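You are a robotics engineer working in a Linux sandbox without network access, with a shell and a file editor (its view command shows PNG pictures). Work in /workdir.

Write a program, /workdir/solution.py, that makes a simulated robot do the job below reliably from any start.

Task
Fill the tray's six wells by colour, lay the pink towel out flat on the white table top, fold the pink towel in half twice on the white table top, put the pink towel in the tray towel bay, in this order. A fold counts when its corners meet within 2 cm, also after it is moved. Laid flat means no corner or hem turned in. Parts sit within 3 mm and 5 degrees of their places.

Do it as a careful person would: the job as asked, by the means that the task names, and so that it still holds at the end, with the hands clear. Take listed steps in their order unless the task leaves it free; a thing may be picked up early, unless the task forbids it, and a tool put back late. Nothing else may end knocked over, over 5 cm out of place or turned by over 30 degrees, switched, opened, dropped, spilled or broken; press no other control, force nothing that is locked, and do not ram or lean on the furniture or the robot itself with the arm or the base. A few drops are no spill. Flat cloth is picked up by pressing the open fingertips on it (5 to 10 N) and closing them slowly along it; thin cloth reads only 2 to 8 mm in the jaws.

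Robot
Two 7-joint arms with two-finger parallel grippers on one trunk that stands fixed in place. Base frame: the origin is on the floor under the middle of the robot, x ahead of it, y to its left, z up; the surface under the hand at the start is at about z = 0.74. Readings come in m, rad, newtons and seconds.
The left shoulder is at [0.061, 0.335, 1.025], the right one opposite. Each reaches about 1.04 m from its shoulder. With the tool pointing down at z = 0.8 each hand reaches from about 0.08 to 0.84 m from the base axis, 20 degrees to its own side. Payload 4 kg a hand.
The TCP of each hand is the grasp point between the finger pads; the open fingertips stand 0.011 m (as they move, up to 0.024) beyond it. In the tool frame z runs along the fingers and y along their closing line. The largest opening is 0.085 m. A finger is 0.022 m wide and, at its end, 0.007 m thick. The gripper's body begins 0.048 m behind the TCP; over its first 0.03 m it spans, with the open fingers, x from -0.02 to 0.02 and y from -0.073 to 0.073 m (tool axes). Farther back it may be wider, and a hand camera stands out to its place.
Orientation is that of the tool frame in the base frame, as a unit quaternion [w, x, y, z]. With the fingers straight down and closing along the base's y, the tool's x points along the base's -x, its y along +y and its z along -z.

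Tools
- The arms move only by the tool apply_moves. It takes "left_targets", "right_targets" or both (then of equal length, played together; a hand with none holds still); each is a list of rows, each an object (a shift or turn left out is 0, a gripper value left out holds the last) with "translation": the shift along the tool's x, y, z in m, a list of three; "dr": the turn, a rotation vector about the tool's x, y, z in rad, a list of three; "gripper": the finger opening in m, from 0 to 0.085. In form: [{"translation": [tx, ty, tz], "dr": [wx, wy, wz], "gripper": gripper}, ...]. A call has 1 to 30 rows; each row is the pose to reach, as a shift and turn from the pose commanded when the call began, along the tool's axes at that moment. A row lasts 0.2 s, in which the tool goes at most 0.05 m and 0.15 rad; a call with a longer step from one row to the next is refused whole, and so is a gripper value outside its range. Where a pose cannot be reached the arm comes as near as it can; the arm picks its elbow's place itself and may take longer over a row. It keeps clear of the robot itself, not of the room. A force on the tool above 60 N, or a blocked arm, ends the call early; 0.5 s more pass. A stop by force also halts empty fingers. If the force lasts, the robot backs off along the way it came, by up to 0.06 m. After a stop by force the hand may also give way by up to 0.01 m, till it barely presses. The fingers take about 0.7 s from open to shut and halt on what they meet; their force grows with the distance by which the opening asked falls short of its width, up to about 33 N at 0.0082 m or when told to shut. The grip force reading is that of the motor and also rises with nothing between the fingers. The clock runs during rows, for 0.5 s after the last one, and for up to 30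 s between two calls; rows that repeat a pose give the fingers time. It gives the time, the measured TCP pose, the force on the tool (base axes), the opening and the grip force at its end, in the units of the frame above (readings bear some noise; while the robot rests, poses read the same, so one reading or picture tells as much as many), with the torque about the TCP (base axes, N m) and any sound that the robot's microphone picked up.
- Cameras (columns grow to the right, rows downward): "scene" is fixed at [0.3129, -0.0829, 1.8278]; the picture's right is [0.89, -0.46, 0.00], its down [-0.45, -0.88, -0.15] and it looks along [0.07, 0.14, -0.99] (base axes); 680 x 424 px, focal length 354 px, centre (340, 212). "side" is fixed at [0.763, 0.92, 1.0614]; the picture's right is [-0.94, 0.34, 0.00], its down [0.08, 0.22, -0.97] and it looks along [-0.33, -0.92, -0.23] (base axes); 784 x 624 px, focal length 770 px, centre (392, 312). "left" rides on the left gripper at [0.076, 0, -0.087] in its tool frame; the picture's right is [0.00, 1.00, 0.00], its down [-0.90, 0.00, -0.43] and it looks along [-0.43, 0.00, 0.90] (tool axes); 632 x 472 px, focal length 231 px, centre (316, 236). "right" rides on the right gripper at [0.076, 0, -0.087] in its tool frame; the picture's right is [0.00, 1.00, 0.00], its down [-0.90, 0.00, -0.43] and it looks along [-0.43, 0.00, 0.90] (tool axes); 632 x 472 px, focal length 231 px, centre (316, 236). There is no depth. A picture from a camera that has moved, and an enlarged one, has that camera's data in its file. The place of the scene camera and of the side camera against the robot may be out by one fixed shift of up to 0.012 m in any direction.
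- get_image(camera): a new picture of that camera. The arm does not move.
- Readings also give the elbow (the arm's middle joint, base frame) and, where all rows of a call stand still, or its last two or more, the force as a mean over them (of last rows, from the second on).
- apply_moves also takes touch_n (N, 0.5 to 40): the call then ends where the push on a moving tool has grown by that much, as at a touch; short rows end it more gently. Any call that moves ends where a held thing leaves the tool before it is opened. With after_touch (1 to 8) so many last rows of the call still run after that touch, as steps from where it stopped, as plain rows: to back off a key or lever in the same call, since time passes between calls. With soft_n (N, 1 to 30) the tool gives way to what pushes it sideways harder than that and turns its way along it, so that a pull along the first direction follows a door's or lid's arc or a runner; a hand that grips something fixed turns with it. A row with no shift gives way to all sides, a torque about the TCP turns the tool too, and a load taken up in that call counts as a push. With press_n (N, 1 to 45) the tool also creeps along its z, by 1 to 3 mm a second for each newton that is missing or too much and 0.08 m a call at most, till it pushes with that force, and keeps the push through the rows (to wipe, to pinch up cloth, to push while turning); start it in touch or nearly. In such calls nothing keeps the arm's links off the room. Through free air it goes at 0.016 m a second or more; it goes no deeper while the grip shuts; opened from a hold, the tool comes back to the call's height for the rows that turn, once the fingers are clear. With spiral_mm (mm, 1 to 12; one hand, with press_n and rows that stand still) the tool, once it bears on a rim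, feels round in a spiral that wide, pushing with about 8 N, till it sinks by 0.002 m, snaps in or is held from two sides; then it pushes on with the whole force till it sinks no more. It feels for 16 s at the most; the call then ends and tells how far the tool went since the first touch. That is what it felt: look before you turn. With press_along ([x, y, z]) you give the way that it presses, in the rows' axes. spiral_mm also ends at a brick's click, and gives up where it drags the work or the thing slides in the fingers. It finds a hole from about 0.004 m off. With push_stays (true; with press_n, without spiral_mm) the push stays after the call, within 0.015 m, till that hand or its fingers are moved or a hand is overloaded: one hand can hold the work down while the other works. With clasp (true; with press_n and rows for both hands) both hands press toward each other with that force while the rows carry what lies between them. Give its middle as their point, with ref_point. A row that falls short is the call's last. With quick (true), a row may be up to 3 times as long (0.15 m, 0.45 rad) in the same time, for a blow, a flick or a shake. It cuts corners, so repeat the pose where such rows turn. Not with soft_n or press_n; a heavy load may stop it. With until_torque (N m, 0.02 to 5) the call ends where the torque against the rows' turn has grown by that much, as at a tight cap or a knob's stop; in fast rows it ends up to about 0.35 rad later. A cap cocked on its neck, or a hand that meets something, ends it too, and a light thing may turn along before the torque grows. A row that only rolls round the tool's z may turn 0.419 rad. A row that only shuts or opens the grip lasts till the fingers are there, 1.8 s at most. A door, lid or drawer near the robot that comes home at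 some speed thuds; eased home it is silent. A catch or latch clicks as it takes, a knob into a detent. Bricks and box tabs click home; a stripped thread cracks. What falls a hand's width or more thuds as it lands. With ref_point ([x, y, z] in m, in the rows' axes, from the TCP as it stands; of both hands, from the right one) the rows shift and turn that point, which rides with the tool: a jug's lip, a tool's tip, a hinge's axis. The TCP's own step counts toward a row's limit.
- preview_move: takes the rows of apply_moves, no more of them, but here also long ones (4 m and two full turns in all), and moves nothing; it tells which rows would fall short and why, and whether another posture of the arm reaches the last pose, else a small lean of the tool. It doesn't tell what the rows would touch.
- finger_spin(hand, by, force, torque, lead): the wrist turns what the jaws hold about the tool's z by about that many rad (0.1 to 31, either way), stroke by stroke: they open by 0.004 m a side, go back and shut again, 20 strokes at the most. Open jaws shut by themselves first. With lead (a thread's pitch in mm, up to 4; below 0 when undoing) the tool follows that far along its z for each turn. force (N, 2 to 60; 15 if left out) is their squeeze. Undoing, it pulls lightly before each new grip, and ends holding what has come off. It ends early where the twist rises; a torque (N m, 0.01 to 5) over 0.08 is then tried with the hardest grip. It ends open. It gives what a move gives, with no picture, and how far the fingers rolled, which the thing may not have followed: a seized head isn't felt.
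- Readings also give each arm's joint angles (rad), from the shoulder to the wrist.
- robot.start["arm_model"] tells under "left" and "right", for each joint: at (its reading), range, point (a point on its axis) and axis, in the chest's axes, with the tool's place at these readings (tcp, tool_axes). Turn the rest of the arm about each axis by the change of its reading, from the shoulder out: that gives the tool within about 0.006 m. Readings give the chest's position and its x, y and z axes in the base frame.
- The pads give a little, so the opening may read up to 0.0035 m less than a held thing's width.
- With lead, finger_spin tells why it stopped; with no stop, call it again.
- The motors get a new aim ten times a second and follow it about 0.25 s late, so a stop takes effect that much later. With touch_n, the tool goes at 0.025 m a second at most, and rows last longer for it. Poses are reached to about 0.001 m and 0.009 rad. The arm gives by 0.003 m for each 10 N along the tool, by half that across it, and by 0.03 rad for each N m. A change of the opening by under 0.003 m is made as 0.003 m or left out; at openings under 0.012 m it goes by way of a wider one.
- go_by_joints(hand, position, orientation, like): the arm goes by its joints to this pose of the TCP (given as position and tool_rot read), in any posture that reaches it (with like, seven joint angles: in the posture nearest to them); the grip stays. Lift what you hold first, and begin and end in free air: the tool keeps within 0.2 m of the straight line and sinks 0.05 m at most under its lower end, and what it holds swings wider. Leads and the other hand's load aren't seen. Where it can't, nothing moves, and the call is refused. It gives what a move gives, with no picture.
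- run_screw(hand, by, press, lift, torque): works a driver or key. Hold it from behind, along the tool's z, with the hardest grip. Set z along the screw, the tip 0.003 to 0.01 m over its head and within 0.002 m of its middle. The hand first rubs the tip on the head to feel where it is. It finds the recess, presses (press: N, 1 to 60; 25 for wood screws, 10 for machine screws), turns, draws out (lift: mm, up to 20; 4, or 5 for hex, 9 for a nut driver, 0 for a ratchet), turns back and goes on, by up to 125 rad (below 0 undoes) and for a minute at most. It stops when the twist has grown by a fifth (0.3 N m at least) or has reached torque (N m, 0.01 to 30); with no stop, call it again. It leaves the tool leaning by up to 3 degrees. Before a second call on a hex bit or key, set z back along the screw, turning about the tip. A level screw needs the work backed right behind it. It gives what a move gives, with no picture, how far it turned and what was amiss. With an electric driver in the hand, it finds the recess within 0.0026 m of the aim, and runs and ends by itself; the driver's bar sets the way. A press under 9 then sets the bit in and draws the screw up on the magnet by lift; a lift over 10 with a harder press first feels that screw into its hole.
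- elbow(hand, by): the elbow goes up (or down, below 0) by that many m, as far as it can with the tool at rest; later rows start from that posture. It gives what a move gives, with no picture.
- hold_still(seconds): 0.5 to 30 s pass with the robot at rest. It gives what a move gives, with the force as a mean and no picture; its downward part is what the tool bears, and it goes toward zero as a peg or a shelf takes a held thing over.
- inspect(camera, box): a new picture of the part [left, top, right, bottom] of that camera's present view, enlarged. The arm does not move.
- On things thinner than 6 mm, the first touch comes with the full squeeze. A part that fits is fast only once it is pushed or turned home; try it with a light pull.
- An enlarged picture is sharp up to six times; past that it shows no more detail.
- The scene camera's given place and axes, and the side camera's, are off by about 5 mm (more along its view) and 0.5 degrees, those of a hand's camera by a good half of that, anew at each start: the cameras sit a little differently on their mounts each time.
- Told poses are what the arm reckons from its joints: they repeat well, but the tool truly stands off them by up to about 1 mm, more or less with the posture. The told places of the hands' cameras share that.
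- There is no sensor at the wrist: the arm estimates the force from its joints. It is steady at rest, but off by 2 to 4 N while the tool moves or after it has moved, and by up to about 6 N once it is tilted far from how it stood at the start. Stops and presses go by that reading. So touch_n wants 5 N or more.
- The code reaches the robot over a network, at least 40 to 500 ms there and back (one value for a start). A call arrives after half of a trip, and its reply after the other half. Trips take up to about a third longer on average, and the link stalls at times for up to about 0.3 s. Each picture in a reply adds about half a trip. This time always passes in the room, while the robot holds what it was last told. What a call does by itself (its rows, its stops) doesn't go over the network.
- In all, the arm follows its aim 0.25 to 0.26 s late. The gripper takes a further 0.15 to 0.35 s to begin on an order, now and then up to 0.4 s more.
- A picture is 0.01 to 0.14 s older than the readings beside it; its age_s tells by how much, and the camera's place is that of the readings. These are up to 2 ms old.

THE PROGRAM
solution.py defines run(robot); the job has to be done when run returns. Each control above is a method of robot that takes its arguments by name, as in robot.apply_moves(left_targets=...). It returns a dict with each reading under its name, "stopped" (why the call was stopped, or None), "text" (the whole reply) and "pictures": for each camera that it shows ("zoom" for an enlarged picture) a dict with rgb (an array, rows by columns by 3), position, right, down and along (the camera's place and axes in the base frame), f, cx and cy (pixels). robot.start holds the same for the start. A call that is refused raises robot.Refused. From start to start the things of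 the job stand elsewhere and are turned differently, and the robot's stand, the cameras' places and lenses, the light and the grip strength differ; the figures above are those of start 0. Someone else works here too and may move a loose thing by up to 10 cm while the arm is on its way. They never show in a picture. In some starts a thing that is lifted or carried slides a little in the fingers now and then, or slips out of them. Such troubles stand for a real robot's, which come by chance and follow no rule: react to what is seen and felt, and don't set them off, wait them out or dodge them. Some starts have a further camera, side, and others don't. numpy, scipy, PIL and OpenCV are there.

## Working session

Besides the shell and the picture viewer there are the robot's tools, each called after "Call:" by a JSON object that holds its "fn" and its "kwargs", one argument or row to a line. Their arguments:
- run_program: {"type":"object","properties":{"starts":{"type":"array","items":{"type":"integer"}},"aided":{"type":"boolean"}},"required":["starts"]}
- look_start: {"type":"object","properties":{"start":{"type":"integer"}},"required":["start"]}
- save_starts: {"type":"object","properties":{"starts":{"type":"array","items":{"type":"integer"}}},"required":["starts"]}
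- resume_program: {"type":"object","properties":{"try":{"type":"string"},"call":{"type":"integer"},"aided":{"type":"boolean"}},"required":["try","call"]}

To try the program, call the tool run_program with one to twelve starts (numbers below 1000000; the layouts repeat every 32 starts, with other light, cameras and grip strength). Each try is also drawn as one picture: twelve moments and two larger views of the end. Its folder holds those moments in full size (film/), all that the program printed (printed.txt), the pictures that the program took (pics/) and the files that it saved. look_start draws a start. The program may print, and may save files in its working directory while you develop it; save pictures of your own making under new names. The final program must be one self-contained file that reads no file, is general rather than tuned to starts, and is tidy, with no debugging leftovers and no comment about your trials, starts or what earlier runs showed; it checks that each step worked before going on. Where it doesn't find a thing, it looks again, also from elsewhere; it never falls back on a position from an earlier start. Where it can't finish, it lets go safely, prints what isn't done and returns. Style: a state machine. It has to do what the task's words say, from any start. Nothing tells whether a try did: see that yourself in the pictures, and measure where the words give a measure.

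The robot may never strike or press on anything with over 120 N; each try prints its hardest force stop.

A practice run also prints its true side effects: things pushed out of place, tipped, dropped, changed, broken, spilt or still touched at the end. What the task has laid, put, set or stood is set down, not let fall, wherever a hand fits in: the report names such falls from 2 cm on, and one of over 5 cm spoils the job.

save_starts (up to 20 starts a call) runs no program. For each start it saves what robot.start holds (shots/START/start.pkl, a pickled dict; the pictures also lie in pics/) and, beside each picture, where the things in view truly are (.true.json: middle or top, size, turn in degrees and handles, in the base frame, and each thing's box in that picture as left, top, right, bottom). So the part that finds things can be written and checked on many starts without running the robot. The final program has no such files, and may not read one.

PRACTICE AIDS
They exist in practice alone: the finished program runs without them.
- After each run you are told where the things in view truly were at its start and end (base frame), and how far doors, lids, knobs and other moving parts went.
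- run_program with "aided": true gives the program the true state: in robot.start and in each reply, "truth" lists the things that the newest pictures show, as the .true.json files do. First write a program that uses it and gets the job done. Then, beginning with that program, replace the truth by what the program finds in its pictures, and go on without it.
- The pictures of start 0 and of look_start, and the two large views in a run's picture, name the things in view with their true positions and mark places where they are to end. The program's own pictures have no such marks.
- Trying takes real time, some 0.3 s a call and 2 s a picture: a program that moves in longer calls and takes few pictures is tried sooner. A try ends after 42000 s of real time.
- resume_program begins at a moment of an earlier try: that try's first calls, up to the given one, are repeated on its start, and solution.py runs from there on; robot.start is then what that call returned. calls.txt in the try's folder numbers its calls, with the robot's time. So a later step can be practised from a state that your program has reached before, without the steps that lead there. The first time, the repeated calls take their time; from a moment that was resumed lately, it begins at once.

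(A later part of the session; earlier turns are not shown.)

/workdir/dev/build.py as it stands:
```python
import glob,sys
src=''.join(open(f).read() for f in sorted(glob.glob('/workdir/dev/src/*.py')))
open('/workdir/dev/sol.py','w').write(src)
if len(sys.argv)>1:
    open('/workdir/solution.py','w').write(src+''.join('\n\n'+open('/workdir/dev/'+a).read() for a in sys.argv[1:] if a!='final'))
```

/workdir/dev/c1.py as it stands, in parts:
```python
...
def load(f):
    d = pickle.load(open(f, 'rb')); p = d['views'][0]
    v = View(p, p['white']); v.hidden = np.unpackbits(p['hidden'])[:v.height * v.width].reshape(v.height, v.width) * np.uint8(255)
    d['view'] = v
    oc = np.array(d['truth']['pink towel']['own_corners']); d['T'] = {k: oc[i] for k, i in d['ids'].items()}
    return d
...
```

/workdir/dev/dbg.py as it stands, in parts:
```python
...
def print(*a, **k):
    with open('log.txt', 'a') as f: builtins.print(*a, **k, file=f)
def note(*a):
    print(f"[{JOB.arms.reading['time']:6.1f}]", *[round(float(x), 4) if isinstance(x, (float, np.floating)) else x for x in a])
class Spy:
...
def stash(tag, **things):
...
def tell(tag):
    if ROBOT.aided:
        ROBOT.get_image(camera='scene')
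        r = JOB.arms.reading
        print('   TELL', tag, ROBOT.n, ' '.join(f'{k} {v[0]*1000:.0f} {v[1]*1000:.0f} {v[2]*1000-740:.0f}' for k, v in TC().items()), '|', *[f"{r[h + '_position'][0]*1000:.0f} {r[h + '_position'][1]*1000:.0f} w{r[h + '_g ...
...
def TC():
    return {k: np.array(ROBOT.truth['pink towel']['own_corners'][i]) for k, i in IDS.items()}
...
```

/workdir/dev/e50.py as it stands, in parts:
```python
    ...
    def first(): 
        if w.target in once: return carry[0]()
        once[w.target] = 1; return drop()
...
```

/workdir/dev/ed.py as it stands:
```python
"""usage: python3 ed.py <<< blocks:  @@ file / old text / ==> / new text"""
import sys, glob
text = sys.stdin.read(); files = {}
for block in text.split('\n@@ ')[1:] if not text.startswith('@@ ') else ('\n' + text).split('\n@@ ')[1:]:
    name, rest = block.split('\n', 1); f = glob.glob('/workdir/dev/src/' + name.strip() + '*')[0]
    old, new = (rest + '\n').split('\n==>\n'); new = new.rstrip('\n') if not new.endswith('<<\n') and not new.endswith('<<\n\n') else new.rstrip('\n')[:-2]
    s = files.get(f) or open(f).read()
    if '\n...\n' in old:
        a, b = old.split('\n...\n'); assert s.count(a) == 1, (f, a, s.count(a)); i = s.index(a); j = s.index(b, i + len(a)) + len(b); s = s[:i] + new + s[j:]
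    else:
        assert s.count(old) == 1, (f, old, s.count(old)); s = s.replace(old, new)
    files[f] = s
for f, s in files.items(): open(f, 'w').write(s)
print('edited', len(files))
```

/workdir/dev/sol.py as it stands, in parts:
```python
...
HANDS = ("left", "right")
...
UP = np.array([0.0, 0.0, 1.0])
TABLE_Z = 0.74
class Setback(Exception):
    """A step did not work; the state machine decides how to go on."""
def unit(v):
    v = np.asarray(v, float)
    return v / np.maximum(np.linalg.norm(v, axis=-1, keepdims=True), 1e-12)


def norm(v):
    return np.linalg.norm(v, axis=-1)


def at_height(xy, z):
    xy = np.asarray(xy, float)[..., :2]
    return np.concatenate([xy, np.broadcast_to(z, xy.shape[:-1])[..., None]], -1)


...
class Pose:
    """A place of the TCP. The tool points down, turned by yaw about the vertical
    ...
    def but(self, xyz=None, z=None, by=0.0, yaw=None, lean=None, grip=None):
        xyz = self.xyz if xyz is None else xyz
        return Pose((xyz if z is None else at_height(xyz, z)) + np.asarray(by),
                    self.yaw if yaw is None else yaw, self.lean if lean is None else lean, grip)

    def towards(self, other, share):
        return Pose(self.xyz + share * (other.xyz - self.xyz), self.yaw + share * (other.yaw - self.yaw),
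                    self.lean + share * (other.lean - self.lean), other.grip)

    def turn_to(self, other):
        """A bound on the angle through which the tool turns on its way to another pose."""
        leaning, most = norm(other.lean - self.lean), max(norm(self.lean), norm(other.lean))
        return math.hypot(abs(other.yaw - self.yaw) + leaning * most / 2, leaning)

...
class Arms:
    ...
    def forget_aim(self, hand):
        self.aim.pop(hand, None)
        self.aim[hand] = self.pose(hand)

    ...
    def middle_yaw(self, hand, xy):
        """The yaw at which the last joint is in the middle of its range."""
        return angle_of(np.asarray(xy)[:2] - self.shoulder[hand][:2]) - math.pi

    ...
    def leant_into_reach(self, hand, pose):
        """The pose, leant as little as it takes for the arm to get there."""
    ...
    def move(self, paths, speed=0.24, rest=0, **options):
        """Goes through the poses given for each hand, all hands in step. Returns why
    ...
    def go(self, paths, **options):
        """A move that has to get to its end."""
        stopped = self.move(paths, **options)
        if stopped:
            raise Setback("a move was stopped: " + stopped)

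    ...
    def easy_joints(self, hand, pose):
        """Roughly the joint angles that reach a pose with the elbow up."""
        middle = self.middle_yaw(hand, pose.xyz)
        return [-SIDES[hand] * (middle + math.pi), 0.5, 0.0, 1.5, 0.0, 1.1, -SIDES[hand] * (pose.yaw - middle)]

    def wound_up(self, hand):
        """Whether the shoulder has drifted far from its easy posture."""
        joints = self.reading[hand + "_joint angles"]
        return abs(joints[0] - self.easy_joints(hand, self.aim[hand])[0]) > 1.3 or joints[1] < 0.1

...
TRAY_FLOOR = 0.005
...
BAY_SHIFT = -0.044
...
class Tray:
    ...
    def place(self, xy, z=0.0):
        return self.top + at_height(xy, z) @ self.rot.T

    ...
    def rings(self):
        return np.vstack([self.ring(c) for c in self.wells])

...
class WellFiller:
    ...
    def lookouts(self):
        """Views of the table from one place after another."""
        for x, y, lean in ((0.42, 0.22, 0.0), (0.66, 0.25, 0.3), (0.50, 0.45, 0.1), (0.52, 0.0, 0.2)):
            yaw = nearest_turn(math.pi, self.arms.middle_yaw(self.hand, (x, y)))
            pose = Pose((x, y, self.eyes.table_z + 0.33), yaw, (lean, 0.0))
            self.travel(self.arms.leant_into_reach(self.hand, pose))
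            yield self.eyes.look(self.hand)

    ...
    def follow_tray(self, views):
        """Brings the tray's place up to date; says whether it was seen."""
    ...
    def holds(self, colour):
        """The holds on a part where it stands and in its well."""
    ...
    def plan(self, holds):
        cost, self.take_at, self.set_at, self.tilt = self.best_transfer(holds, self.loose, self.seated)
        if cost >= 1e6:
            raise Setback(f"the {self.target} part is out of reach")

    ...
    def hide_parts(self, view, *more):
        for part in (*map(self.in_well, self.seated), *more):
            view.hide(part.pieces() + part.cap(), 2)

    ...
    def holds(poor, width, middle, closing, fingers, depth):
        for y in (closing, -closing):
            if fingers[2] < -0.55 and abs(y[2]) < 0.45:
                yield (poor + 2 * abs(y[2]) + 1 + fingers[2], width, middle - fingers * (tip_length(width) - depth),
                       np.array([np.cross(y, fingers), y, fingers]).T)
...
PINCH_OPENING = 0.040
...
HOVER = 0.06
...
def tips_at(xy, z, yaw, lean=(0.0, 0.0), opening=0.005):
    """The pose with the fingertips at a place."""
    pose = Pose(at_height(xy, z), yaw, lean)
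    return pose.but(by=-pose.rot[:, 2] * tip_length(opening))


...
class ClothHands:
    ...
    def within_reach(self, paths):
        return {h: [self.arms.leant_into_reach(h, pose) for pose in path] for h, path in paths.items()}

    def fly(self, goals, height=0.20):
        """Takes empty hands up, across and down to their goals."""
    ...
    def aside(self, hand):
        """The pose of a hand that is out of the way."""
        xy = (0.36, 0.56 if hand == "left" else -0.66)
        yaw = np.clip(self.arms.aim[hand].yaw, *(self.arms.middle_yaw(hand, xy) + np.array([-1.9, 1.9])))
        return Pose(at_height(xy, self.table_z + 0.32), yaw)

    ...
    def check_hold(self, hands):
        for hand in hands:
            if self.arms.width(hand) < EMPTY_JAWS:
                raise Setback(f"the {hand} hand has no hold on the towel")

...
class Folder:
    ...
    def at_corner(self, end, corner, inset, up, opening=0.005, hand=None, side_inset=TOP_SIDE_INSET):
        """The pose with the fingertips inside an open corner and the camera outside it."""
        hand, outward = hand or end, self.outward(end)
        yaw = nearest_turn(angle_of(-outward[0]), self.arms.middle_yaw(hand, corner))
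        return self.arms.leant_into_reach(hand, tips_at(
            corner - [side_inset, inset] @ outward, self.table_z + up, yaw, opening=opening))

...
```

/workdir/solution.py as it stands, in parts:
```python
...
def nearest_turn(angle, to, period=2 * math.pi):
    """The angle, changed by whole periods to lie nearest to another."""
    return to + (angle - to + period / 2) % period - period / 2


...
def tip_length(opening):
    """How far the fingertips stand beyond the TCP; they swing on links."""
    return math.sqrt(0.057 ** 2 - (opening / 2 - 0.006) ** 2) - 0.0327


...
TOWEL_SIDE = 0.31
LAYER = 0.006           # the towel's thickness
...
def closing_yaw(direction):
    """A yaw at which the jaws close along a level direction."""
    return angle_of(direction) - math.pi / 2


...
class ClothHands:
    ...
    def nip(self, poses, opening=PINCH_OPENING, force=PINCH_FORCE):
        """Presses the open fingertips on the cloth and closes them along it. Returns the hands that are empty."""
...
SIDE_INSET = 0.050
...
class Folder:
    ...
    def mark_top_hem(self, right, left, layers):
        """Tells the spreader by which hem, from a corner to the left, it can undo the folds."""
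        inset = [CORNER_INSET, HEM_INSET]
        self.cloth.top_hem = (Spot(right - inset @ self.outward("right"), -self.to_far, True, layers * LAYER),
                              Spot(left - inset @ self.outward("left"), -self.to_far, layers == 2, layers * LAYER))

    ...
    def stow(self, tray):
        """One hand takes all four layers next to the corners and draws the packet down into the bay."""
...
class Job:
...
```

```bash
cd /workdir/dev; cp -r src src_ctx10; python3 ed.py <<'EOF'
@@ 10
YAW_RANGE = math.radians(135)     # to either side of the last joint's middle
==>
YAW_RANGE = math.radians(135)     # to either side of the last joint's middle
OUT_OF_REACH = "out of reach"
@@ 10
        if not stopped and "out of reach" in self.reading["text"]:
            stopped = "out of reach"
==>
        if not stopped and OUT_OF_REACH in self.reading["text"]:
            stopped = OUT_OF_REACH
@@ 10
    def swing(self, hand, pose):
...
        self.forget_aim(hand)
==>
    def unwind(self, hand, xy):
        """Goes up, then through free air by the joints, and ends high over a place in the easy posture."""
        note('unwind', hand, self.reading[hand + '_joint angles'])
        if self.aim[hand].xyz[2] < TABLE_Z + 0.24:
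            self.move({hand: self.leant_into_reach(hand, self.aim[hand].but(z=TABLE_Z + 0.28))})
        pose = Pose(at_height(xy, TABLE_Z + 0.30), self.middle_yaw(hand, xy))
        x, y, z, w = Rotation.from_matrix(pose.rot).as_quat().tolist()
        try:
            self.reading = self.robot.go_by_joints(hand=hand, position=pose.xyz.tolist(),
                                                   orientation=[w, x, y, z], like=self.easy_joints(hand, pose))
        except self.robot.Refused as refusal:
            raise Setback(f"the {hand} arm finds no way: {refusal}") from None
        self.forget_aim(hand)

    def cross(self, hands, paths):
        """Moves through free air along the paths that a function lays from where the hands are. An
        arm that has wound itself up, or that falls short, is brought into its easy posture first."""
        for last_try in (False, True):
            for hand in hands:
                if last_try or self.wound_up(hand):
                    self.unwind(hand, REST_AT[hand])
            stopped = self.move(paths())
            if not stopped:
                return
            if last_try or stopped != OUT_OF_REACH:
                raise Setback("a move was stopped: " + stopped)
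@@ 10
OUT_OF_REACH = "out of reach"
==>
REST_AT = {"left": (0.45, 0.35), "right": (0.42, -0.48)}
OUT_OF_REACH = "out of reach"
@@ 10
    def unwind(self, hand, xy):
        """Goes up, then through free air by the joints, and ends high over a place in the easy posture."""
==>
    def unwind(self, hand):
        """Goes up, then through free air by the joints, and ends high over the table in the easy posture."""
@@ 10
        pose = Pose(at_height(xy, TABLE_Z + 0.30), self.middle_yaw(hand, xy))
==>
        pose = Pose(at_height(REST_AT[hand], TABLE_Z + 0.30), self.middle_yaw(hand, REST_AT[hand]))
@@ 10
                    self.unwind(hand, REST_AT[hand])
==>
                    self.unwind(hand)
@@ 40
        now = self.arms.aim[self.hand]
        level = self.eyes.table_z + height
...
        self.arms.go({self.hand: [path[0].but(), *(across if far else []), path[1], pose]})
==>
        arms, hand, level = self.arms, self.hand, self.eyes.table_z + height

        def path():
            ends = [arms.leant_into_reach(hand, p.but(z=level)) if p.xyz[2] < level else p for p in (arms.aim[hand], pose)]
            across = [arms.leant_into_reach(hand, ends[0].towards(ends[1], k / 6)) for k in range(1, 6)]
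            far = norm(pose.xyz - arms.aim[hand].xyz) > 0.1
            return {hand: [ends[0].but(), *(across if far else []), ends[1], pose]}
        arms.cross([hand], path)
@@ 40
        yaw = self.take_at.yaw
        self.plan(self.holds(self.target))
        return "approach" if moved > 0.03 or abs(self.take_at.yaw - yaw) > 0.8 else "grasp"
==>
        self.plan(self.holds(self.target))
        return "approach" if moved > 0.03 else "grasp"
@@ 40
        if share > 0.3 and (np.abs(part.foot - seat) < [0.003, 0.003, 0.006]).all() and part.tilt < 0.07:
==>
        in_place = (np.abs(part.foot - seat) < [0.003, 0.003, 0.006]).all() and part.tilt < 0.07
        if in_place and share > (0.5 if kind.flat_top else 0.3):
@@ 40
        """Brings the tray's place up to date from the first lookout that shows it."""
...
        raise Setback("the tray is not in sight")
==>
        """Brings the tray's place up to date from the first lookout that shows enough of its rings."""
        for view in self.lookouts():
            self.hide_parts(view)
            if self.follow_tray([view]):
                return
@@ 45
SLANTS = (0.0, 0.3, 0.6, 0.8, math.pi / 2)      # of the fingers against a part's axis
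STANDING_SLANT = 0.9                            # up to which the hand can stand the part up
==>
SLANTS = (0.0, 0.3, 0.6, 0.8, 1.2, math.pi / 2, 1.95)   # of the fingers against a part's axis
STANDING_SLANT = 0.9                                    # up to which the hand can stand the part up
@@ 45
                past_axis = depth * math.sin(slant) + 0.011 * math.cos(slant)
==>
                past_axis = depth * math.sin(slant) + 0.011 * abs(math.cos(slant))
@@ 45
        return places[(room - 0.15 * np.abs(norm(places - self.arms.shoulder[self.hand][:2]) - 0.56)).argmax()]
==>
        return places[(room - 0.3 * np.abs(norm(places - self.arms.shoulder[self.hand][:2]) - 0.54)).argmax()]
@@ 60
        for h in filter(self.arms.wound_up, goals):
...
        self.arms.go(self.within_reach(paths))
==>
        def path(now, goal):
            far = norm((goal.xyz - now.xyz)[:2]) > 0.08 or now.turn_to(goal) > 0.5
            ends = [p.but(z=max(p.xyz[2], self.table_z + (height if far else HOVER))) for p in (now, goal)]
            return [ends[0].towards(ends[1], k / 5) for k in range(6)] + [goal]
        self.arms.cross(goals, lambda: self.within_reach({h: path(self.arms.aim[h], goal) for h, goal in goals.items()}))
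@@ 60
    def let_go(self, hands, opening=PINCH_OPENING):
==>
    def unpinch(self, hand, opening, shift, force):
        """Presses a held ridge down and opens the jaws while the hand shifts, which draws the ridge flat."""
        arms, width = self.arms, self.arms.width(hand)
        arms.go({hand: arms.aim[hand].but()}, rest=4, press_n=force)
        arms.go({hand: [arms.aim[hand].but(by=at_height(shift, 0.0) * np.clip((k - 1.5) / 8, 0, 1),
                                           grip=width + (opening - width) * min(1, k / 8)) for k in range(1, 11)]}, press_n=force)
        arms.go(self.within_reach({hand: [arms.aim[hand].but(by=UP * 0.08)]}))

    def let_go(self, hands, opening=PINCH_OPENING):
@@ 70
STACK_INSET, STACK_OPENING, STACK_FORCE = 0.040, 0.060, 9.0         # the pinch on four layers
==>
STACK_INSET, STACK_OPENING, STACK_FORCE = 0.055, 0.072, 14.0        # the pinch on four layers
@@ 70
STOW = ((0.075, 0.192), (0.075, 0.13), (0.048, 0.096), (0.0, 0.066), (-0.03, 0.044), (-0.016, 0.026), (0.008, 0.018))
==>
STOW = ((0.092, -0.043, 0.192), (0.092, -0.043, 0.13), (0.072, -0.031, 0.096), (0.038, -0.011, 0.066),
        (0.012, 0.0, 0.044), (0.022, 0.0, 0.028), (0.038, 0.0, 0.018))
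STOW_DRAW = 0.046
@@ 70
ONE_LAYER, TWO_LAYERS, FOUR_LAYERS = 0.0049, 0.0075, 0.015          # bounds of the jaws' readings
==>
ONE_LAYER, TWO_LAYERS, FOUR_LAYERS = 0.0049, 0.0075, 0.0165         # bounds of the jaws' readings
@@ 70
            self.cloth.fly({"right": path[0].but(grip=0.0)}, height=0.12)
==>
            self.cloth.fly({"left": self.cloth.aside("left")})
            self.cloth.fly({"right": path[0].but(grip=0.0)}, height=0.12)
@@ 70
        self.cloth.fly({hand: self.at_corner("right", guess, 0.045, 0.082 + floor, hand=hand).but(grip=PINCH_OPENING)})
==>
        pose = self.at_corner("right", guess, 0.0, 0.082 + floor, hand=hand, side_inset=0.070)
        self.cloth.fly({hand: pose.but(grip=PINCH_OPENING)})
@@ 70
        end = tray.place([0.0, BAY_SHIFT + 0.007])[:2] - rot @ body
==>
        end = tray.place([0.0, BAY_SHIFT + 0.012])[:2] - rot @ body
@@ 70
        if arms.width(hand) < FOUR_LAYERS:
...
        tell('stowed')
==>
        if arms.width(hand) < FOUR_LAYERS:
            cloth.unpinch(hand, STACK_OPENING, -self.to_left * (STACK_OPENING - arms.width(hand)) / 2, 7.0)
            return "check second fold"
        lift = [tips_at(start + d * unit(body), self.table_z + z, yaw) for d, z in ((0.03, 0.083), (0.073, 0.198))]
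        lay = [tips_at(end + a * along + b * across, self.table_z + TRAY_FLOOR + z, yaw + turn) for a, b, z in STOW]
        arms.go(cloth.within_reach({hand: lift[:1]}), speed=0.18, rest=2)
        under_look(hand, 'lift1')
        arms.go(cloth.within_reach({hand: lift[1:] + [lift[-1].towards(lay[0], k / 4) for k in range(1, 5)]}), speed=0.18, rest=2)
        cloth.check_hold([hand])
        under_look(hand, 'carried')
        arms.go(cloth.within_reach({hand: lay[1:]}), speed=0.1)
        tell('held3')
        cloth.unpinch(hand, STACK_OPENING, -STOW_DRAW * along, 8.0)
        tell('stowed')
@@ 90
        for hand, xy in (("right", (0.40, -0.45)), ("left", (0.45, 0.30))):
            self.arms.swing(hand, Pose(at_height(xy, TABLE_Z + 0.30), self.arms.middle_yaw(hand, xy)))
==>
        for hand in HANDS[::-1]:
            self.arms.unwind(hand)
EOF
grep -n "swing(" src/*; python3 - <<'EOF'
import pickle
zs=[pickle.load(open(f'/workdir/shots/{i}/start.pkl','rb')) for i in range(32)]
print(sorted(round(z[h+'_position'][2],3) for z in zs for h in('left','right'))[:5])
EOF
```

```text
edited 6
[0.979, 0.98, 0.98, 0.982, 0.983]
```

```bash
cd /workdir/dev; python3 ed.py <<'EOF'
@@ 10
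        if self.aim[hand].xyz[2] < TABLE_Z + 0.24:
==>
        if self.aim[hand].xyz[2] < TABLE_Z + 0.22:
@@ 70
        for lane in self.strokes.pop(0):
==>
        self.cloth.fly({"left": self.cloth.aside("left")})
        for lane in self.strokes.pop(0):
@@ 70
            self.cloth.fly({"left": self.cloth.aside("left")})
            self.cloth.fly({"right": path[0].but(grip=0.0)}, height=0.12)
==>
            self.cloth.fly({"right": path[0].but(grip=0.0)}, height=0.12)
EOF
cat >> dbg.py <<'EOF'
def under_look(hand, tag):
    view = JOB.eyes.look(hand); p = JOB.arms.pose(hand)
    stash(tag, views=[view], hand=hand, xyz=p.xyz, rot=p.rot, width=JOB.arms.width(hand)); tell(tag)
EOF
cat > e53.py <<'EOF'
LIMIT = 1500
def hook2(gap): return 0.0 if gap < 0.026 else gap
def true_gap():
    c = np.array(ROBOT.truth['pink towel']['own_corners'])[:, :2]; return norm(c[:, None] - c).max()
def trials():
    f, tray, cloth, arms = JOB.folder, JOB.wells.tray, JOB.cloth, JOB.arms
    for cycle in range(6):
        ROBOT.get_image(camera='scene')
        c = np.array(ROBOT.truth['pink towel']['own_corners'])[:, :2]
        f.stack = np.array([TC()[k][:2] for k in ('Br', 'Tr', 'Bl', 'Tl')]); corner = c.mean(0)
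        if true_gap() > 0.024 or arms.reading['time'] > LIMIT: break
        W = RNG.choice([0.060, 0.066, 0.072, 0.080]); F = RNG.choice([9.0, 14.0, 20.0]); INSET = W / 2 + RNG.choice([0.014, 0.019, 0.026])
        note('VARIANT', cycle, INSET, W, F)
        tell('before')
        start = corner + INSET * f.to_left - SIDE_INSET * f.to_far
        body = corner + TOWEL_SIDE / 4 * (f.to_left - f.to_far) - start
        end = tray.place([0.0, BAY_SHIFT + 0.012])[:2] - body
        hand = min(HANDS, key=lambda h: max(norm(xy - arms.shoulder[h][:2]) for xy in (start, end + 0.05 * f.to_left)))
        other = HANDS[hand == "left"]
        yaw = nearest_turn(closing_yaw(f.to_left), arms.middle_yaw(hand, (start + end) / 2), math.pi)
        cloth.fly({other: cloth.aside(other)})
        cloth.nip({hand: arms.leant_into_reach(hand, tips_at(start, f.table_z + 4 * LAYER, yaw, opening=W))}, W, F)
        tell('pinched3')
        low = arms.aim[hand]; note('tips', (low.xyz[2] - tip_length(arms.width(hand)) - 0.74) * 1000)
        lift = [arms.leant_into_reach(hand, tips_at(start + d * unit(body), f.table_z + z, yaw)) for d, z in ((0.02, 0.06), (0.03, 0.083), (0.045, 0.12))]
        if arms.width(hand) > 0.012:
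            for k, p in enumerate(lift):
                arms.go({hand: p}, speed=0.18, rest=1)
                under_look(hand, 'lift%d' % k)
            arms.go({hand: lift[1::-1] + [low.but(by=UP * 0.008)]}, speed=0.12)
        cloth.unpinch(hand, W, -f.to_left * (W - arms.width(hand)) / 2, 7.0)
        tell('undone')
    note('== trials over')
    ROBOT.get_image(camera='scene')
    f.stack = np.array([TC()[k][:2] for k in ('Br', 'Tr', 'Bl', 'Tl')])
    if true_gap() > 0.024:
        f.mark_top_hem(f.stack[2], f.stack[2] + 0.14 * f.to_left, 4); return 'look at towel'
    return f.stow(tray)
def run(robot):
    global JOB, ROBOT, RNG
    ROBOT = Spy(robot)
    RNG = np.random.default_rng(int(robot.start['left_position'][0] * 1e5))
    JOB = Job(ROBOT)
    look = JOB.states['look at towel']
    JOB.states['look at towel'] = (lambda: look[0]() if JOB.arms.reading['time'] < LIMIT - 300 else 'done',) + look[1:]
    JOB.states['stow'] = (trials, 'put down', 9)
    bay = JOB.states['check bay']
    def again():
        bay[0](); note('ACCEPTED'); tell('accepted'); return 'look at towel'
    JOB.states['check bay'] = (again,) + bay[1:]
    JOB.run()
    print('calls', ROBOT.n)
EOF
python3 build.py dbg.py e53.py; cd ..; python3 -c "import solution; print('ok')"; python3 -m pyflakes solution.py 2>/dev/null | head
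```

```text
edited 2
ok
```

Call:
{"fn": "run_program", "kwargs": {
  "starts": [33,35,37,39,40,42,43,45,47,49,50,51],
  "aided": true
}}

```text
start 33: the program ran to its end; ended at 1252 s after 896 calls; force stops 0; side effects: none; picture: runs/076_start33/film.png
truly, at the start (base frame, m): green mask cup middle [0.557, 0.434, 0.763], turned 33.0 degrees; orange scrub pot middle [0.748, 0.481, 0.765], turned 139.0 degrees; blue toner flask middle [0.663, 0.136, 0.783], turned 2.0 degrees; black charcoal tub middle [0.411, -0.031, 0.766], turned 137.0 degrees; red balm stick middle [0.607, 0.006, 0.771], turned 175.0 degrees; purple face roller middle [0.552, 0.197, 0.796], turned 123.0 degrees; pink towel middle [0.802, 0.269, 0.759], its own corners [[0.818, 0.274, 0.743], [0.916, 0.231, 0.748], [0.69, 0.198, 0.743], [0.779, 0.394, 0.744]], 37% lying open; white table top top [0.608, -0.206, 0.74], turned 90.0 degrees; tray towel bay top [0.39, 0.275, 0.745], turned 90.0 degrees; facial tray middle [0.39, 0.319, 0.752], turned -90.0 degrees; roller holder middle [0.648, 0.444, 0.753], turned -90.0 degrees
truly, at the end (base frame, m): green mask cup middle [0.464, 0.424, 0.768], turned 33.0 degrees; orange scrub pot middle [0.401, 0.442, 0.77], turned 133.0 degrees; blue toner flask middle [0.36, 0.401, 0.788], turned -13.0 degrees; black charcoal tub middle [0.305, 0.417, 0.771], turned -163.0 degrees; red balm stick middle [0.342, 0.449, 0.776], turned 172.0 degrees; purple face roller middle [0.411, 0.395, 0.801], turned 15.0 degrees; pink towel middle [0.606, -0.003, 0.757], its own corners [[0.551, -0.059, 0.743], [0.559, -0.034, 0.743], [0.565, 0.001, 0.743], [0.573, -0.091, 0.747]], 25% lying open; white table top top [0.608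, -0.206, 0.74], turned 90.0 degrees; tray towel bay top [0.39, 0.275, 0.745], turned 90.0 degrees; folded grey t-shirt middle [0.462, -0.74, 0.769], turned -89.0 degrees; folded grey t-shirt middle [0.479, -0.735, 0.749], turned -91.0 degrees; facial tray middle [0.39, 0.319, 0.752], turned -90.0 degrees; roller holder middle [0.648, 0.444, 0.753], turned -90.0 degrees

start 35: the program ran to its end; ended at 1230 s after 737 calls; force stops 0; side effects: none; picture: runs/076_start35/film.png
truly, at the start (base frame, m): green mask cup middle [0.511, 0.274, 0.763], turned -94.0 degrees; orange scrub pot middle [0.58, 0.265, 0.765], turned -85.0 degrees; blue toner flask middle [0.761, 0.356, 0.783], turned 35.0 degrees; black charcoal tub middle [0.499, -0.05, 0.766], turned 168.0 degrees; red balm stick middle [0.526, 0.206, 0.771], turned -36.0 degrees; purple face roller middle [0.403, -0.033, 0.796], turned 44.0 degrees; pink towel middle [0.743, 0.139, 0.759], its own corners [[0.757, 0.147, 0.743], [0.849, 0.086, 0.748], [0.616, 0.048, 0.743], [0.734, 0.268, 0.744]], 36% lying open; white table top top [0.558, -0.306, 0.74], turned 90.0 degrees; tray towel bay top [0.34, 0.175, 0.745], turned 90.0 degrees; roller holder middle [0.598, 0.343, 0.753], turned -90.0 degrees; facial tray middle [0.34, 0.219, 0.752], turned -90.0 degrees
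truly, at the end (base frame, m): green mask cup middle [0.414, 0.324, 0.768], turned -97.0 degrees; orange scrub pot middle [0.352, 0.342, 0.77], turned -69.0 degrees; blue toner flask middle [0.31, 0.3, 0.788], turned 5.0 degrees; black charcoal tub middle [0.256, 0.317, 0.771], turned -155.0 degrees; red balm stick middle [0.293, 0.349, 0.776], turned 25.0 degrees; purple face roller middle [0.362, 0.294, 0.801], turned 180.0 degrees; pink towel middle [0.48, -0.111, 0.75], its own corners [[0.316, -0.181, 0.748], [0.46, -0.124, 0.742], [0.685, -0.018, 0.762], [0.509, -0.12, 0.743]], 43% lying open; white table top top [0.558, -0.306, 0.74], turned 90.0 degrees; tray towel bay top [0.34, 0.175, 0.745], turned 90.0 degrees; facial tray middle [0.34, 0.219, 0.752], turned -90.0 degrees; roller holder middle [0.598, 0.343, 0.753], turned -90.0 degrees

start 37: the program ran to its end; ended at 1214 s after 628 calls; force stops 0; side effects: none; picture: runs/076_start37/film.png
truly, at the start (base frame, m): green mask cup middle [0.543, 0.45, 0.763], turned 83.0 degrees; orange scrub pot middle [0.578, 0.366, 0.765], turned -115.0 degrees; blue toner flask middle [0.578, 0.236, 0.783], turned 80.0 degrees; black charcoal tub middle [0.567, 0.003, 0.766], turned 43.0 degrees; red balm stick middle [0.704, 0.155, 0.771], turned -126.0 degrees; purple face roller middle [0.61, 0.451, 0.796], turned -131.0 degrees; pink towel middle [0.78, 0.25, 0.759], its own corners [[0.798, 0.259, 0.743], [0.884, 0.191, 0.748], [0.644, 0.156, 0.743], [0.786, 0.38, 0.743]], 38% lying open; white table top top [0.608, -0.206, 0.74], turned 90.0 degrees; tray towel bay top [0.39, 0.275, 0.745], turned 90.0 degrees; facial tray middle [0.39, 0.319, 0.752], turned -90.0 degrees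; roller holder middle [0.648, 0.443, 0.753], turned -90.0 degrees
truly, at the end (base frame, m): green mask cup middle [0.464, 0.423, 0.768], turned 82.0 degrees; orange scrub pot middle [0.402, 0.443, 0.77], turned -144.0 degrees; blue toner flask middle [0.36, 0.401, 0.788], turned 66.0 degrees; black charcoal tub middle [0.305, 0.417, 0.771], turned 88.0 degrees; red balm stick middle [0.341, 0.448, 0.776], turned -5.0 degrees; purple face roller middle [0.412, 0.394, 0.801], turned -165.0 degrees; pink towel middle [0.451, -0.055, 0.75], its own corners [[0.242, -0.015, 0.743], [0.479, -0.02, 0.743], [0.654, -0.141, 0.752], [0.475, 0.109, 0.75]], 57% lying open; white table top top [0.608, -0.206, 0.74], turned 90.0 degrees; tray towel bay top [0.39, 0.275, 0.745], turned 90.0 degrees; facial tray middle [0.39, 0.319, 0.752], turned -90.0 degrees; roller holder middle [0.648, 0.443, 0.753], turned -90.0 degrees

start 39: the program ran to its end; ended at 1233 s after 942 calls; force stops 0; side effects: none; picture: runs/076_start39/film.png
truly, at the start (base frame, m): green mask cup middle [0.575, 0.258, 0.763], turned -115.0 degrees; orange scrub pot middle [0.594, 0.17, 0.765], turned -65.0 degrees; blue toner flask middle [0.631, -0.052, 0.783], turned 108.0 degrees; black charcoal tub middle [0.457, -0.136, 0.766], turned 30.0 degrees; red balm stick middle [0.545, 0.098, 0.771], turned 125.0 degrees; purple face roller middle [0.801, 0.312, 0.796], turned -161.0 degrees; pink towel middle [0.772, 0.116, 0.761], its own corners [[0.772, 0.142, 0.743], [0.883, 0.088, 0.746], [0.681, 0.032, 0.743], [0.745, 0.234, 0.753]], 29% lying open; white table top top [0.608, -0.306, 0.74], turned 90.0 degrees; tray towel bay top [0.39, 0.175, 0.745],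 turned 90.0 degrees; facial tray middle [0.39, 0.219, 0.752], turned -90.0 degrees; roller holder middle [0.648, 0.344, 0.753], turned -90.0 degrees
truly, at the end (base frame, m): green mask cup middle [0.463, 0.324, 0.768], turned -104.0 degrees; orange scrub pot middle [0.401, 0.342, 0.77], turned -35.0 degrees; blue toner flask middle [0.36, 0.301, 0.788], turned 109.0 degrees; black charcoal tub middle [0.304, 0.317, 0.771], turned 79.0 degrees; red balm stick middle [0.342, 0.349, 0.776], turned -175.0 degrees; purple face roller middle [0.412, 0.295, 0.801], turned 180.0 degrees; pink towel middle [0.501, -0.139, 0.75], its own corners [[0.314, -0.239, 0.743], [0.49, -0.088, 0.743], [0.672, 0.004, 0.743], [0.47, -0.154, 0.743]], 54% lying open; white table top top [0.608, -0.306, 0.74], turned 90.0 degrees; tray towel bay top [0.39, 0.175, 0.745], turned 90.0 degrees; facial tray middle [0.39, 0.219, 0.752], turned -90.0 degrees

start 40: the program ran to its end; ended at 1277 s after 882 calls; force stops 0; side effects: none; picture: runs/076_start40/film.png
truly, at the start (base frame, m): green mask cup middle [0.614, 0.389, 0.763], turned 172.0 degrees; orange scrub pot middle [0.619, 0.221, 0.765], turned 102.0 degrees; blue toner flask middle [0.459, -0.008, 0.783], turned 112.0 degrees; black charcoal tub middle [0.595, 0.311, 0.766], turned -44.0 degrees; red balm stick middle [0.642, 0.118, 0.771], turned -128.0 degrees; purple face roller middle [0.582, -0.029, 0.796], turned -175.0 degrees; pink towel middle [0.826, 0.205, 0.758], its own corners [[0.84, 0.213, 0.743], [0.938, 0.172, 0.746], [0.719, 0.103, 0.743], [0.79, 0.336, 0.743]], 37% lying open; white table top top [0.658, -0.256, 0.74], turned 90.0 degrees; tray towel bay top [0.44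, 0.225, 0.745], turned 90.0 degrees; facial tray middle [0.44, 0.269, 0.752], turned -90.0 degrees; roller holder middle [0.698, 0.393, 0.753], turned -90.0 degrees
truly, at the end (base frame, m): green mask cup middle [0.514, 0.373, 0.768], turned 172.0 degrees; orange scrub pot middle [0.452, 0.393, 0.77], turned 132.0 degrees; blue toner flask middle [0.41, 0.351, 0.788], turned 126.0 degrees; black charcoal tub middle [0.354, 0.367, 0.771], turned -29.0 degrees; red balm stick middle [0.392, 0.399, 0.776], turned -98.0 degrees; purple face roller middle [0.462, 0.345, 0.801], turned 180.0 degrees; pink towel middle [0.537, -0.263, 0.757], its own corners [[0.593, -0.322, 0.743], [0.605, -0.339, 0.763], [0.617, -0.335, 0.747], [0.6, -0.337, 0.746]], 24% lying open; white table top top [0.658, -0.256, 0.74], turned 90.0 degrees; tray towel bay top [0.44, 0.225, 0.745], turned 90.0 degrees; facial tray middle [0.44, 0.269, 0.752], turned -90.0 degrees

start 42: the program ran to its end; ended at 1228 s after 800 calls; force stops 0; side effects: none; picture: runs/076_start42/film.png
truly, at the start (base frame, m): green mask cup middle [0.57, 0.508, 0.763], turned -27.0 degrees; orange scrub pot middle [0.576, 0.41, 0.765], turned -97.0 degrees; blue toner flask middle [0.68, 0.08, 0.783], turned -98.0 degrees; black charcoal tub middle [0.703, 0.149, 0.766], turned -10.0 degrees; red balm stick middle [0.455, 0.131, 0.771], turned -160.0 degrees; purple face roller middle [0.856, 0.376, 0.796], turned 173.0 degrees; pink towel middle [0.765, 0.29, 0.759], its own corners [[0.777, 0.297, 0.743], [0.878, 0.254, 0.746], [0.652, 0.203, 0.743], [0.741, 0.417, 0.744]], 36% lying open; white table top top [0.608, -0.156, 0.74], turned 90.0 degrees; tray towel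 bay top [0.39, 0.325, 0.745], turned 90.0 degrees; facial tray middle [0.39, 0.369, 0.752], turned -90.0 degrees; roller holder middle [0.648, 0.493, 0.753], turned -90.0 degrees
truly, at the end (base frame, m): green mask cup middle [0.463, 0.473, 0.768], turned -26.0 degrees; orange scrub pot middle [0.402, 0.493, 0.77], turned -82.0 degrees; blue toner flask middle [0.359, 0.451, 0.788], turned -111.0 degrees; black charcoal tub middle [0.305, 0.467, 0.771], turned 79.0 degrees; red balm stick middle [0.341, 0.498, 0.776], turned -100.0 degrees; purple face roller middle [0.412, 0.444, 0.801], turned 180.0 degrees; pink towel middle [0.499, 0.0, 0.754], its own corners [[0.337, -0.14, 0.755], [0.532, -0.039, 0.745], [0.679, 0.12, 0.743], [0.454, -0.029, 0.743]], 42% lying open; white table top top [0.608, -0.156, 0.74], turned 90.0 degrees; tray towel bay top [0.39, 0.325, 0.745], turned 90.0 degrees; folded grey t-shirt middle [0.462, -0.69, 0.769], turned -89.0 degrees; folded grey t-shirt middle [0.479, -0.685, 0.749], turned -91.0 degrees

start 43: the program ran to its end; ended at 1212 s after 698 calls; force stops 0; side effects: none; picture: runs/076_start43/film.png
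truly, at the start (base frame, m): green mask cup middle [0.629, 0.208, 0.763], turned -115.0 degrees; orange scrub pot middle [0.619, 0.062, 0.765], turned 146.0 degrees; blue toner flask middle [0.672, -0.014, 0.783], turned 91.0 degrees; black charcoal tub middle [0.634, 0.132, 0.766], turned -161.0 degrees; red balm stick middle [0.567, -0.111, 0.771], turned 12.0 degrees; purple face roller middle [0.734, 0.314, 0.8], turned -71.0 degrees; pink towel middle [0.801, 0.13, 0.759], its own corners [[0.809, 0.145, 0.743], [0.913, 0.095, 0.748], [0.702, 0.005, 0.743], [0.768, 0.261, 0.744]], 36% lying open; white table top top [0.658, -0.356, 0.74], turned 90.0 degrees; tray towel bay top [0.44, 0.125, 0.745], turned 90.0 degrees; facial tray middle [0.44, 0.169, 0.752], turned -90.0 degrees; roller holder middle [0.735, 0.314, 0.753], turned -71.0 degrees
truly, at the end (base frame, m): green mask cup middle [0.514, 0.274, 0.768], turned -116.0 degrees; orange scrub pot middle [0.452, 0.293, 0.77], turned -170.0 degrees; blue toner flask middle [0.41, 0.251, 0.788], turned 77.0 degrees; black charcoal tub middle [0.355, 0.267, 0.771], turned -131.0 degrees; red balm stick middle [0.393, 0.298, 0.776], turned 87.0 degrees; purple face roller middle [0.461, 0.245, 0.801], turned -15.0 degrees; pink towel middle [0.494, -0.181, 0.743], its own corners [[0.646, -0.025, 0.746], [0.651, -0.338, 0.748], [0.346, -0.341, 0.743], [0.358, -0.033, 0.751]], 98% lying open; white table top top [0.658, -0.356, 0.74], turned 90.0 degrees; tray towel bay top [0.44, 0.125, 0.745], turned 90.0 degrees; facial tray middle [0.44, 0.169, 0.752], turned -90.0 degrees; roller holder middle [0.734, 0.314, 0.753], turned -71.0 degrees

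start 45: the program ran to its end; ended at 1338 s after 867 calls; force stops 0; side effects: none; picture: runs/076_start45/film.png
truly, at the start (base frame, m): green mask cup middle [0.566, 0.438, 0.763], turned -95.0 degrees; orange scrub pot middle [0.612, 0.349, 0.765], turned 128.0 degrees; blue toner flask middle [0.517, 0.057, 0.783], turned -87.0 degrees; black charcoal tub middle [0.58, 0.269, 0.766], turned 64.0 degrees; red balm stick middle [0.487, 0.005, 0.771], turned -134.0 degrees; purple face roller middle [0.729, 0.459, 0.796], turned -23.0 degrees; pink towel middle [0.798, 0.236, 0.759], its own corners [[0.811, 0.246, 0.743], [0.913, 0.222, 0.753], [0.701, 0.142, 0.743], [0.79, 0.339, 0.757]], 32% lying open; white table top top [0.608, -0.206, 0.74], turned 90.0 degrees; tray towel bay top [0.39, 0.275, 0.745], turned 90.0 degrees; facial tray middle [0.39, 0.319, 0.752], turned -90.0 degrees; roller holder middle [0.648, 0.444, 0.753], turned -90.0 degrees
truly, at the end (base frame, m): green mask cup middle [0.464, 0.423, 0.768], turned -95.0 degrees; orange scrub pot middle [0.402, 0.442, 0.77], turned 161.0 degrees; blue toner flask middle [0.36, 0.401, 0.788], turned -87.0 degrees; black charcoal tub middle [0.305, 0.417, 0.771], turned 64.0 degrees; red balm stick middle [0.342, 0.448, 0.776], turned -7.0 degrees; purple face roller middle [0.411, 0.395, 0.801], turned 15.0 degrees; pink towel middle [0.515, -0.15, 0.759], its own corners [[0.586, -0.231, 0.743], [0.588, -0.22, 0.749], [0.567, -0.154, 0.743], [0.577, -0.184, 0.743]], 23% lying open; white table top top [0.608, -0.206, 0.74], turned 90.0 degrees; tray towel bay top [0.39, 0.275, 0.745], turned 90.0 degrees; folded grey t-shirt middle [0.462, -0.74, 0.769],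 turned -89.0 degrees; folded grey t-shirt middle [0.479, -0.735, 0.749], turned -91.0 degrees

start 47: the program ran to its end; ended at 1221 s after 809 calls; force stops 0; side effects: none; picture: runs/076_start47/film.png
truly, at the start (base frame, m): green mask cup middle [0.567, 0.241, 0.763], turned -77.0 degrees; orange scrub pot middle [0.466, 0.024, 0.765], turned -156.0 degrees; blue toner flask middle [0.713, 0.334, 0.783], turned -113.0 degrees; black charcoal tub middle [0.61, -0.098, 0.766], turned -174.0 degrees; red balm stick middle [0.589, -0.003, 0.771], turned 71.0 degrees; purple face roller middle [0.537, 0.398, 0.796], turned -180.0 degrees; pink towel middle [0.785, 0.145, 0.758], its own corners [[0.8, 0.152, 0.743], [0.883, 0.082, 0.748], [0.652, 0.069, 0.743], [0.79, 0.276, 0.744]], 37% lying open; white table top top [0.608, -0.306, 0.74], turned 90.0 degrees; tray towel bay top [0.39, 0.175, 0.745], turned 90.0 degrees; facial tray middle [0.39, 0.219, 0.752], turned -90.0 degrees; roller holder middle [0.648, 0.344, 0.753], turned -90.0 degrees
truly, at the end (base frame, m): green mask cup middle [0.465, 0.324, 0.768], turned -77.0 degrees; orange scrub pot middle [0.402, 0.342, 0.77], turned -97.0 degrees; blue toner flask middle [0.36, 0.3, 0.788], turned -142.0 degrees; black charcoal tub middle [0.304, 0.316, 0.771], turned -38.0 degrees; red balm stick middle [0.341, 0.348, 0.776], turned 116.0 degrees; purple face roller middle [0.413, 0.294, 0.801], turned -180.0 degrees; pink towel middle [0.487, -0.142, 0.75], its own corners [[0.419, -0.13, 0.743], [0.645, -0.011, 0.752], [0.47, -0.15, 0.743], [0.359, -0.187, 0.743]], 58% lying open; white table top top [0.608, -0.306, 0.74], turned 90.0 degrees; tray towel bay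 top [0.39, 0.175, 0.745], turned 90.0 degrees; facial tray middle [0.39, 0.219, 0.752], turned -90.0 degrees

start 49: the program ran to its end; ended at 1243 s after 788 calls; force stops 0; side effects: none; picture: runs/076_start49/film.png
truly, at the start (base frame, m): green mask cup middle [0.503, 0.418, 0.763], turned -94.0 degrees; orange scrub pot middle [0.483, 0.278, 0.765], turned 87.0 degrees; blue toner flask middle [0.545, -0.03, 0.783], turned -178.0 degrees; black charcoal tub middle [0.533, 0.17, 0.766], turned -114.0 degrees; red balm stick middle [0.543, 0.268, 0.771], turned -74.0 degrees; purple face roller middle [0.712, 0.409, 0.796], turned 163.0 degrees; pink towel middle [0.74, 0.197, 0.759], its own corners [[0.755, 0.204, 0.743], [0.859, 0.183, 0.75], [0.655, 0.112, 0.743], [0.723, 0.304, 0.751]], 36% lying open; white table top top [0.558, -0.256, 0.74], turned 90.0 degrees; tray towel bay top [0.34, 0.225, 0.745], turned 90.0 degrees; roller holder middle [0.598, 0.393, 0.753], turned -90.0 degrees; facial tray middle [0.34, 0.269, 0.752], turned -90.0 degrees
truly, at the end (base frame, m): green mask cup middle [0.414, 0.374, 0.768], turned -109.0 degrees; orange scrub pot middle [0.353, 0.394, 0.77], turned 105.0 degrees; blue toner flask middle [0.31, 0.351, 0.788], turned -178.0 degrees; black charcoal tub middle [0.255, 0.367, 0.771], turned -54.0 degrees; red balm stick middle [0.292, 0.4, 0.776], turned -28.0 degrees; purple face roller middle [0.363, 0.344, 0.801], turned -180.0 degrees; pink towel middle [0.463, -0.088, 0.748], its own corners [[0.494, -0.101, 0.743], [0.649, 0.028, 0.743], [0.491, -0.038, 0.743], [0.275, -0.208, 0.746]], 71% lying open; white table top top [0.558, -0.256, 0.74], turned 90.0 degrees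; tray towel bay top [0.34, 0.225, 0.745], turned 90.0 degrees; folded grey t-shirt middle [0.412, -0.79, 0.769], turned -89.0 degrees; folded grey t-shirt middle [0.429, -0.785, 0.749], turned -91.0 degrees; roller holder middle [0.598, 0.393, 0.753], turned -90.0 degrees; facial tray middle [0.34, 0.269, 0.752], turned -90.0 degrees

start 50: the program ran to its end; ended at 1227 s after 763 calls; force stops 0; side effects: none; picture: runs/076_start50/film.png
truly, at the start (base frame, m): green mask cup middle [0.57, 0.319, 0.763], turned -73.0 degrees; orange scrub pot middle [0.599, 0.221, 0.765], turned -73.0 degrees; blue toner flask middle [0.617, 0.027, 0.783], turned -94.0 degrees; black charcoal tub middle [0.512, 0.017, 0.766], turned 38.0 degrees; red balm stick middle [0.565, 0.097, 0.771], turned 84.0 degrees; purple face roller middle [0.81, 0.39, 0.796], turned 39.0 degrees; pink towel middle [0.79, 0.198, 0.759], its own corners [[0.803, 0.211, 0.743], [0.9, 0.153, 0.748], [0.688, 0.125, 0.743], [0.773, 0.325, 0.744]], 36% lying open; white table top top [0.608, -0.256, 0.74], turned 90.0 degrees; tray towel bay top [0.39, 0.225, 0.745], turned 90.0 degrees; facial tray middle [0.39, 0.269, 0.752], turned -90.0 degrees; roller holder middle [0.648, 0.393, 0.753], turned -90.0 degrees
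truly, at the end (base frame, m): green mask cup middle [0.464, 0.373, 0.768], turned -81.0 degrees; orange scrub pot middle [0.403, 0.393, 0.77], turned -43.0 degrees; blue toner flask middle [0.361, 0.351, 0.788], turned -94.0 degrees; black charcoal tub middle [0.306, 0.367, 0.771], turned 83.0 degrees; red balm stick middle [0.342, 0.399, 0.776], turned 144.0 degrees; purple face roller middle [0.413, 0.344, 0.801], turned 180.0 degrees; pink towel middle [0.493, -0.111, 0.744], its own corners [[0.644, -0.251, 0.75], [0.664, 0.02, 0.743], [0.352, 0.057, 0.75], [0.333, -0.259, 0.749]], 95% lying open; white table top top [0.608, -0.256, 0.74], turned 90.0 degrees; tray towel bay top [0.39, 0.225, 0.745], turned 90.0 degrees; facial tray middle [0.39, 0.269, 0.752], turned -90.0 degrees

start 51: the program ran to its end; ended at 1300 s after 850 calls; force stops 0; side effects: none; picture: runs/076_start51/film.png
truly, at the start (base frame, m): green mask cup middle [0.569, 0.403, 0.763], turned -114.0 degrees; orange scrub pot middle [0.61, 0.303, 0.765], turned -62.0 degrees; blue toner flask middle [0.549, 0.084, 0.783], turned 95.0 degrees; black charcoal tub middle [0.522, 0.014, 0.766], turned 124.0 degrees; red balm stick middle [0.462, 0.086, 0.771], turned 179.0 degrees; purple face roller middle [0.769, 0.411, 0.796], turned 156.0 degrees; pink towel middle [0.76, 0.219, 0.759], its own corners [[0.77, 0.226, 0.743], [0.873, 0.188, 0.748], [0.656, 0.117, 0.743], [0.722, 0.35, 0.743]], 37% lying open; white table top top [0.608, -0.256, 0.74], turned 90.0 degrees; tray towel bay top [0.39, 0.225, 0.745], turned 90.0 degrees; facial tray middle [0.39, 0.269, 0.752], turned -90.0 degrees; roller holder middle [0.648, 0.393, 0.753], turned -90.0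 degrees
truly, at the end (base frame, m): green mask cup middle [0.465, 0.373, 0.768], turned -113.0 degrees; orange scrub pot middle [0.402, 0.393, 0.77], turned -49.0 degrees; blue toner flask middle [0.36, 0.351, 0.788], turned 94.0 degrees; black charcoal tub middle [0.305, 0.367, 0.771], turned -159.0 degrees; red balm stick middle [0.342, 0.399, 0.776], turned -76.0 degrees; purple face roller middle [0.412, 0.345, 0.801], turned 180.0 degrees; pink towel middle [0.541, -0.214, 0.757], its own corners [[0.608, -0.289, 0.75], [0.61, -0.292, 0.755], [0.586, -0.289, 0.743], [0.591, -0.291, 0.749]], 23% lying open; white table top top [0.608, -0.256, 0.74], turned 90.0 degrees; tray towel bay top [0.39, 0.225, 0.745], turned 90.0 degrees; facial tray middle [0.39, 0.269, 0.752], turned -90.0 degrees
```

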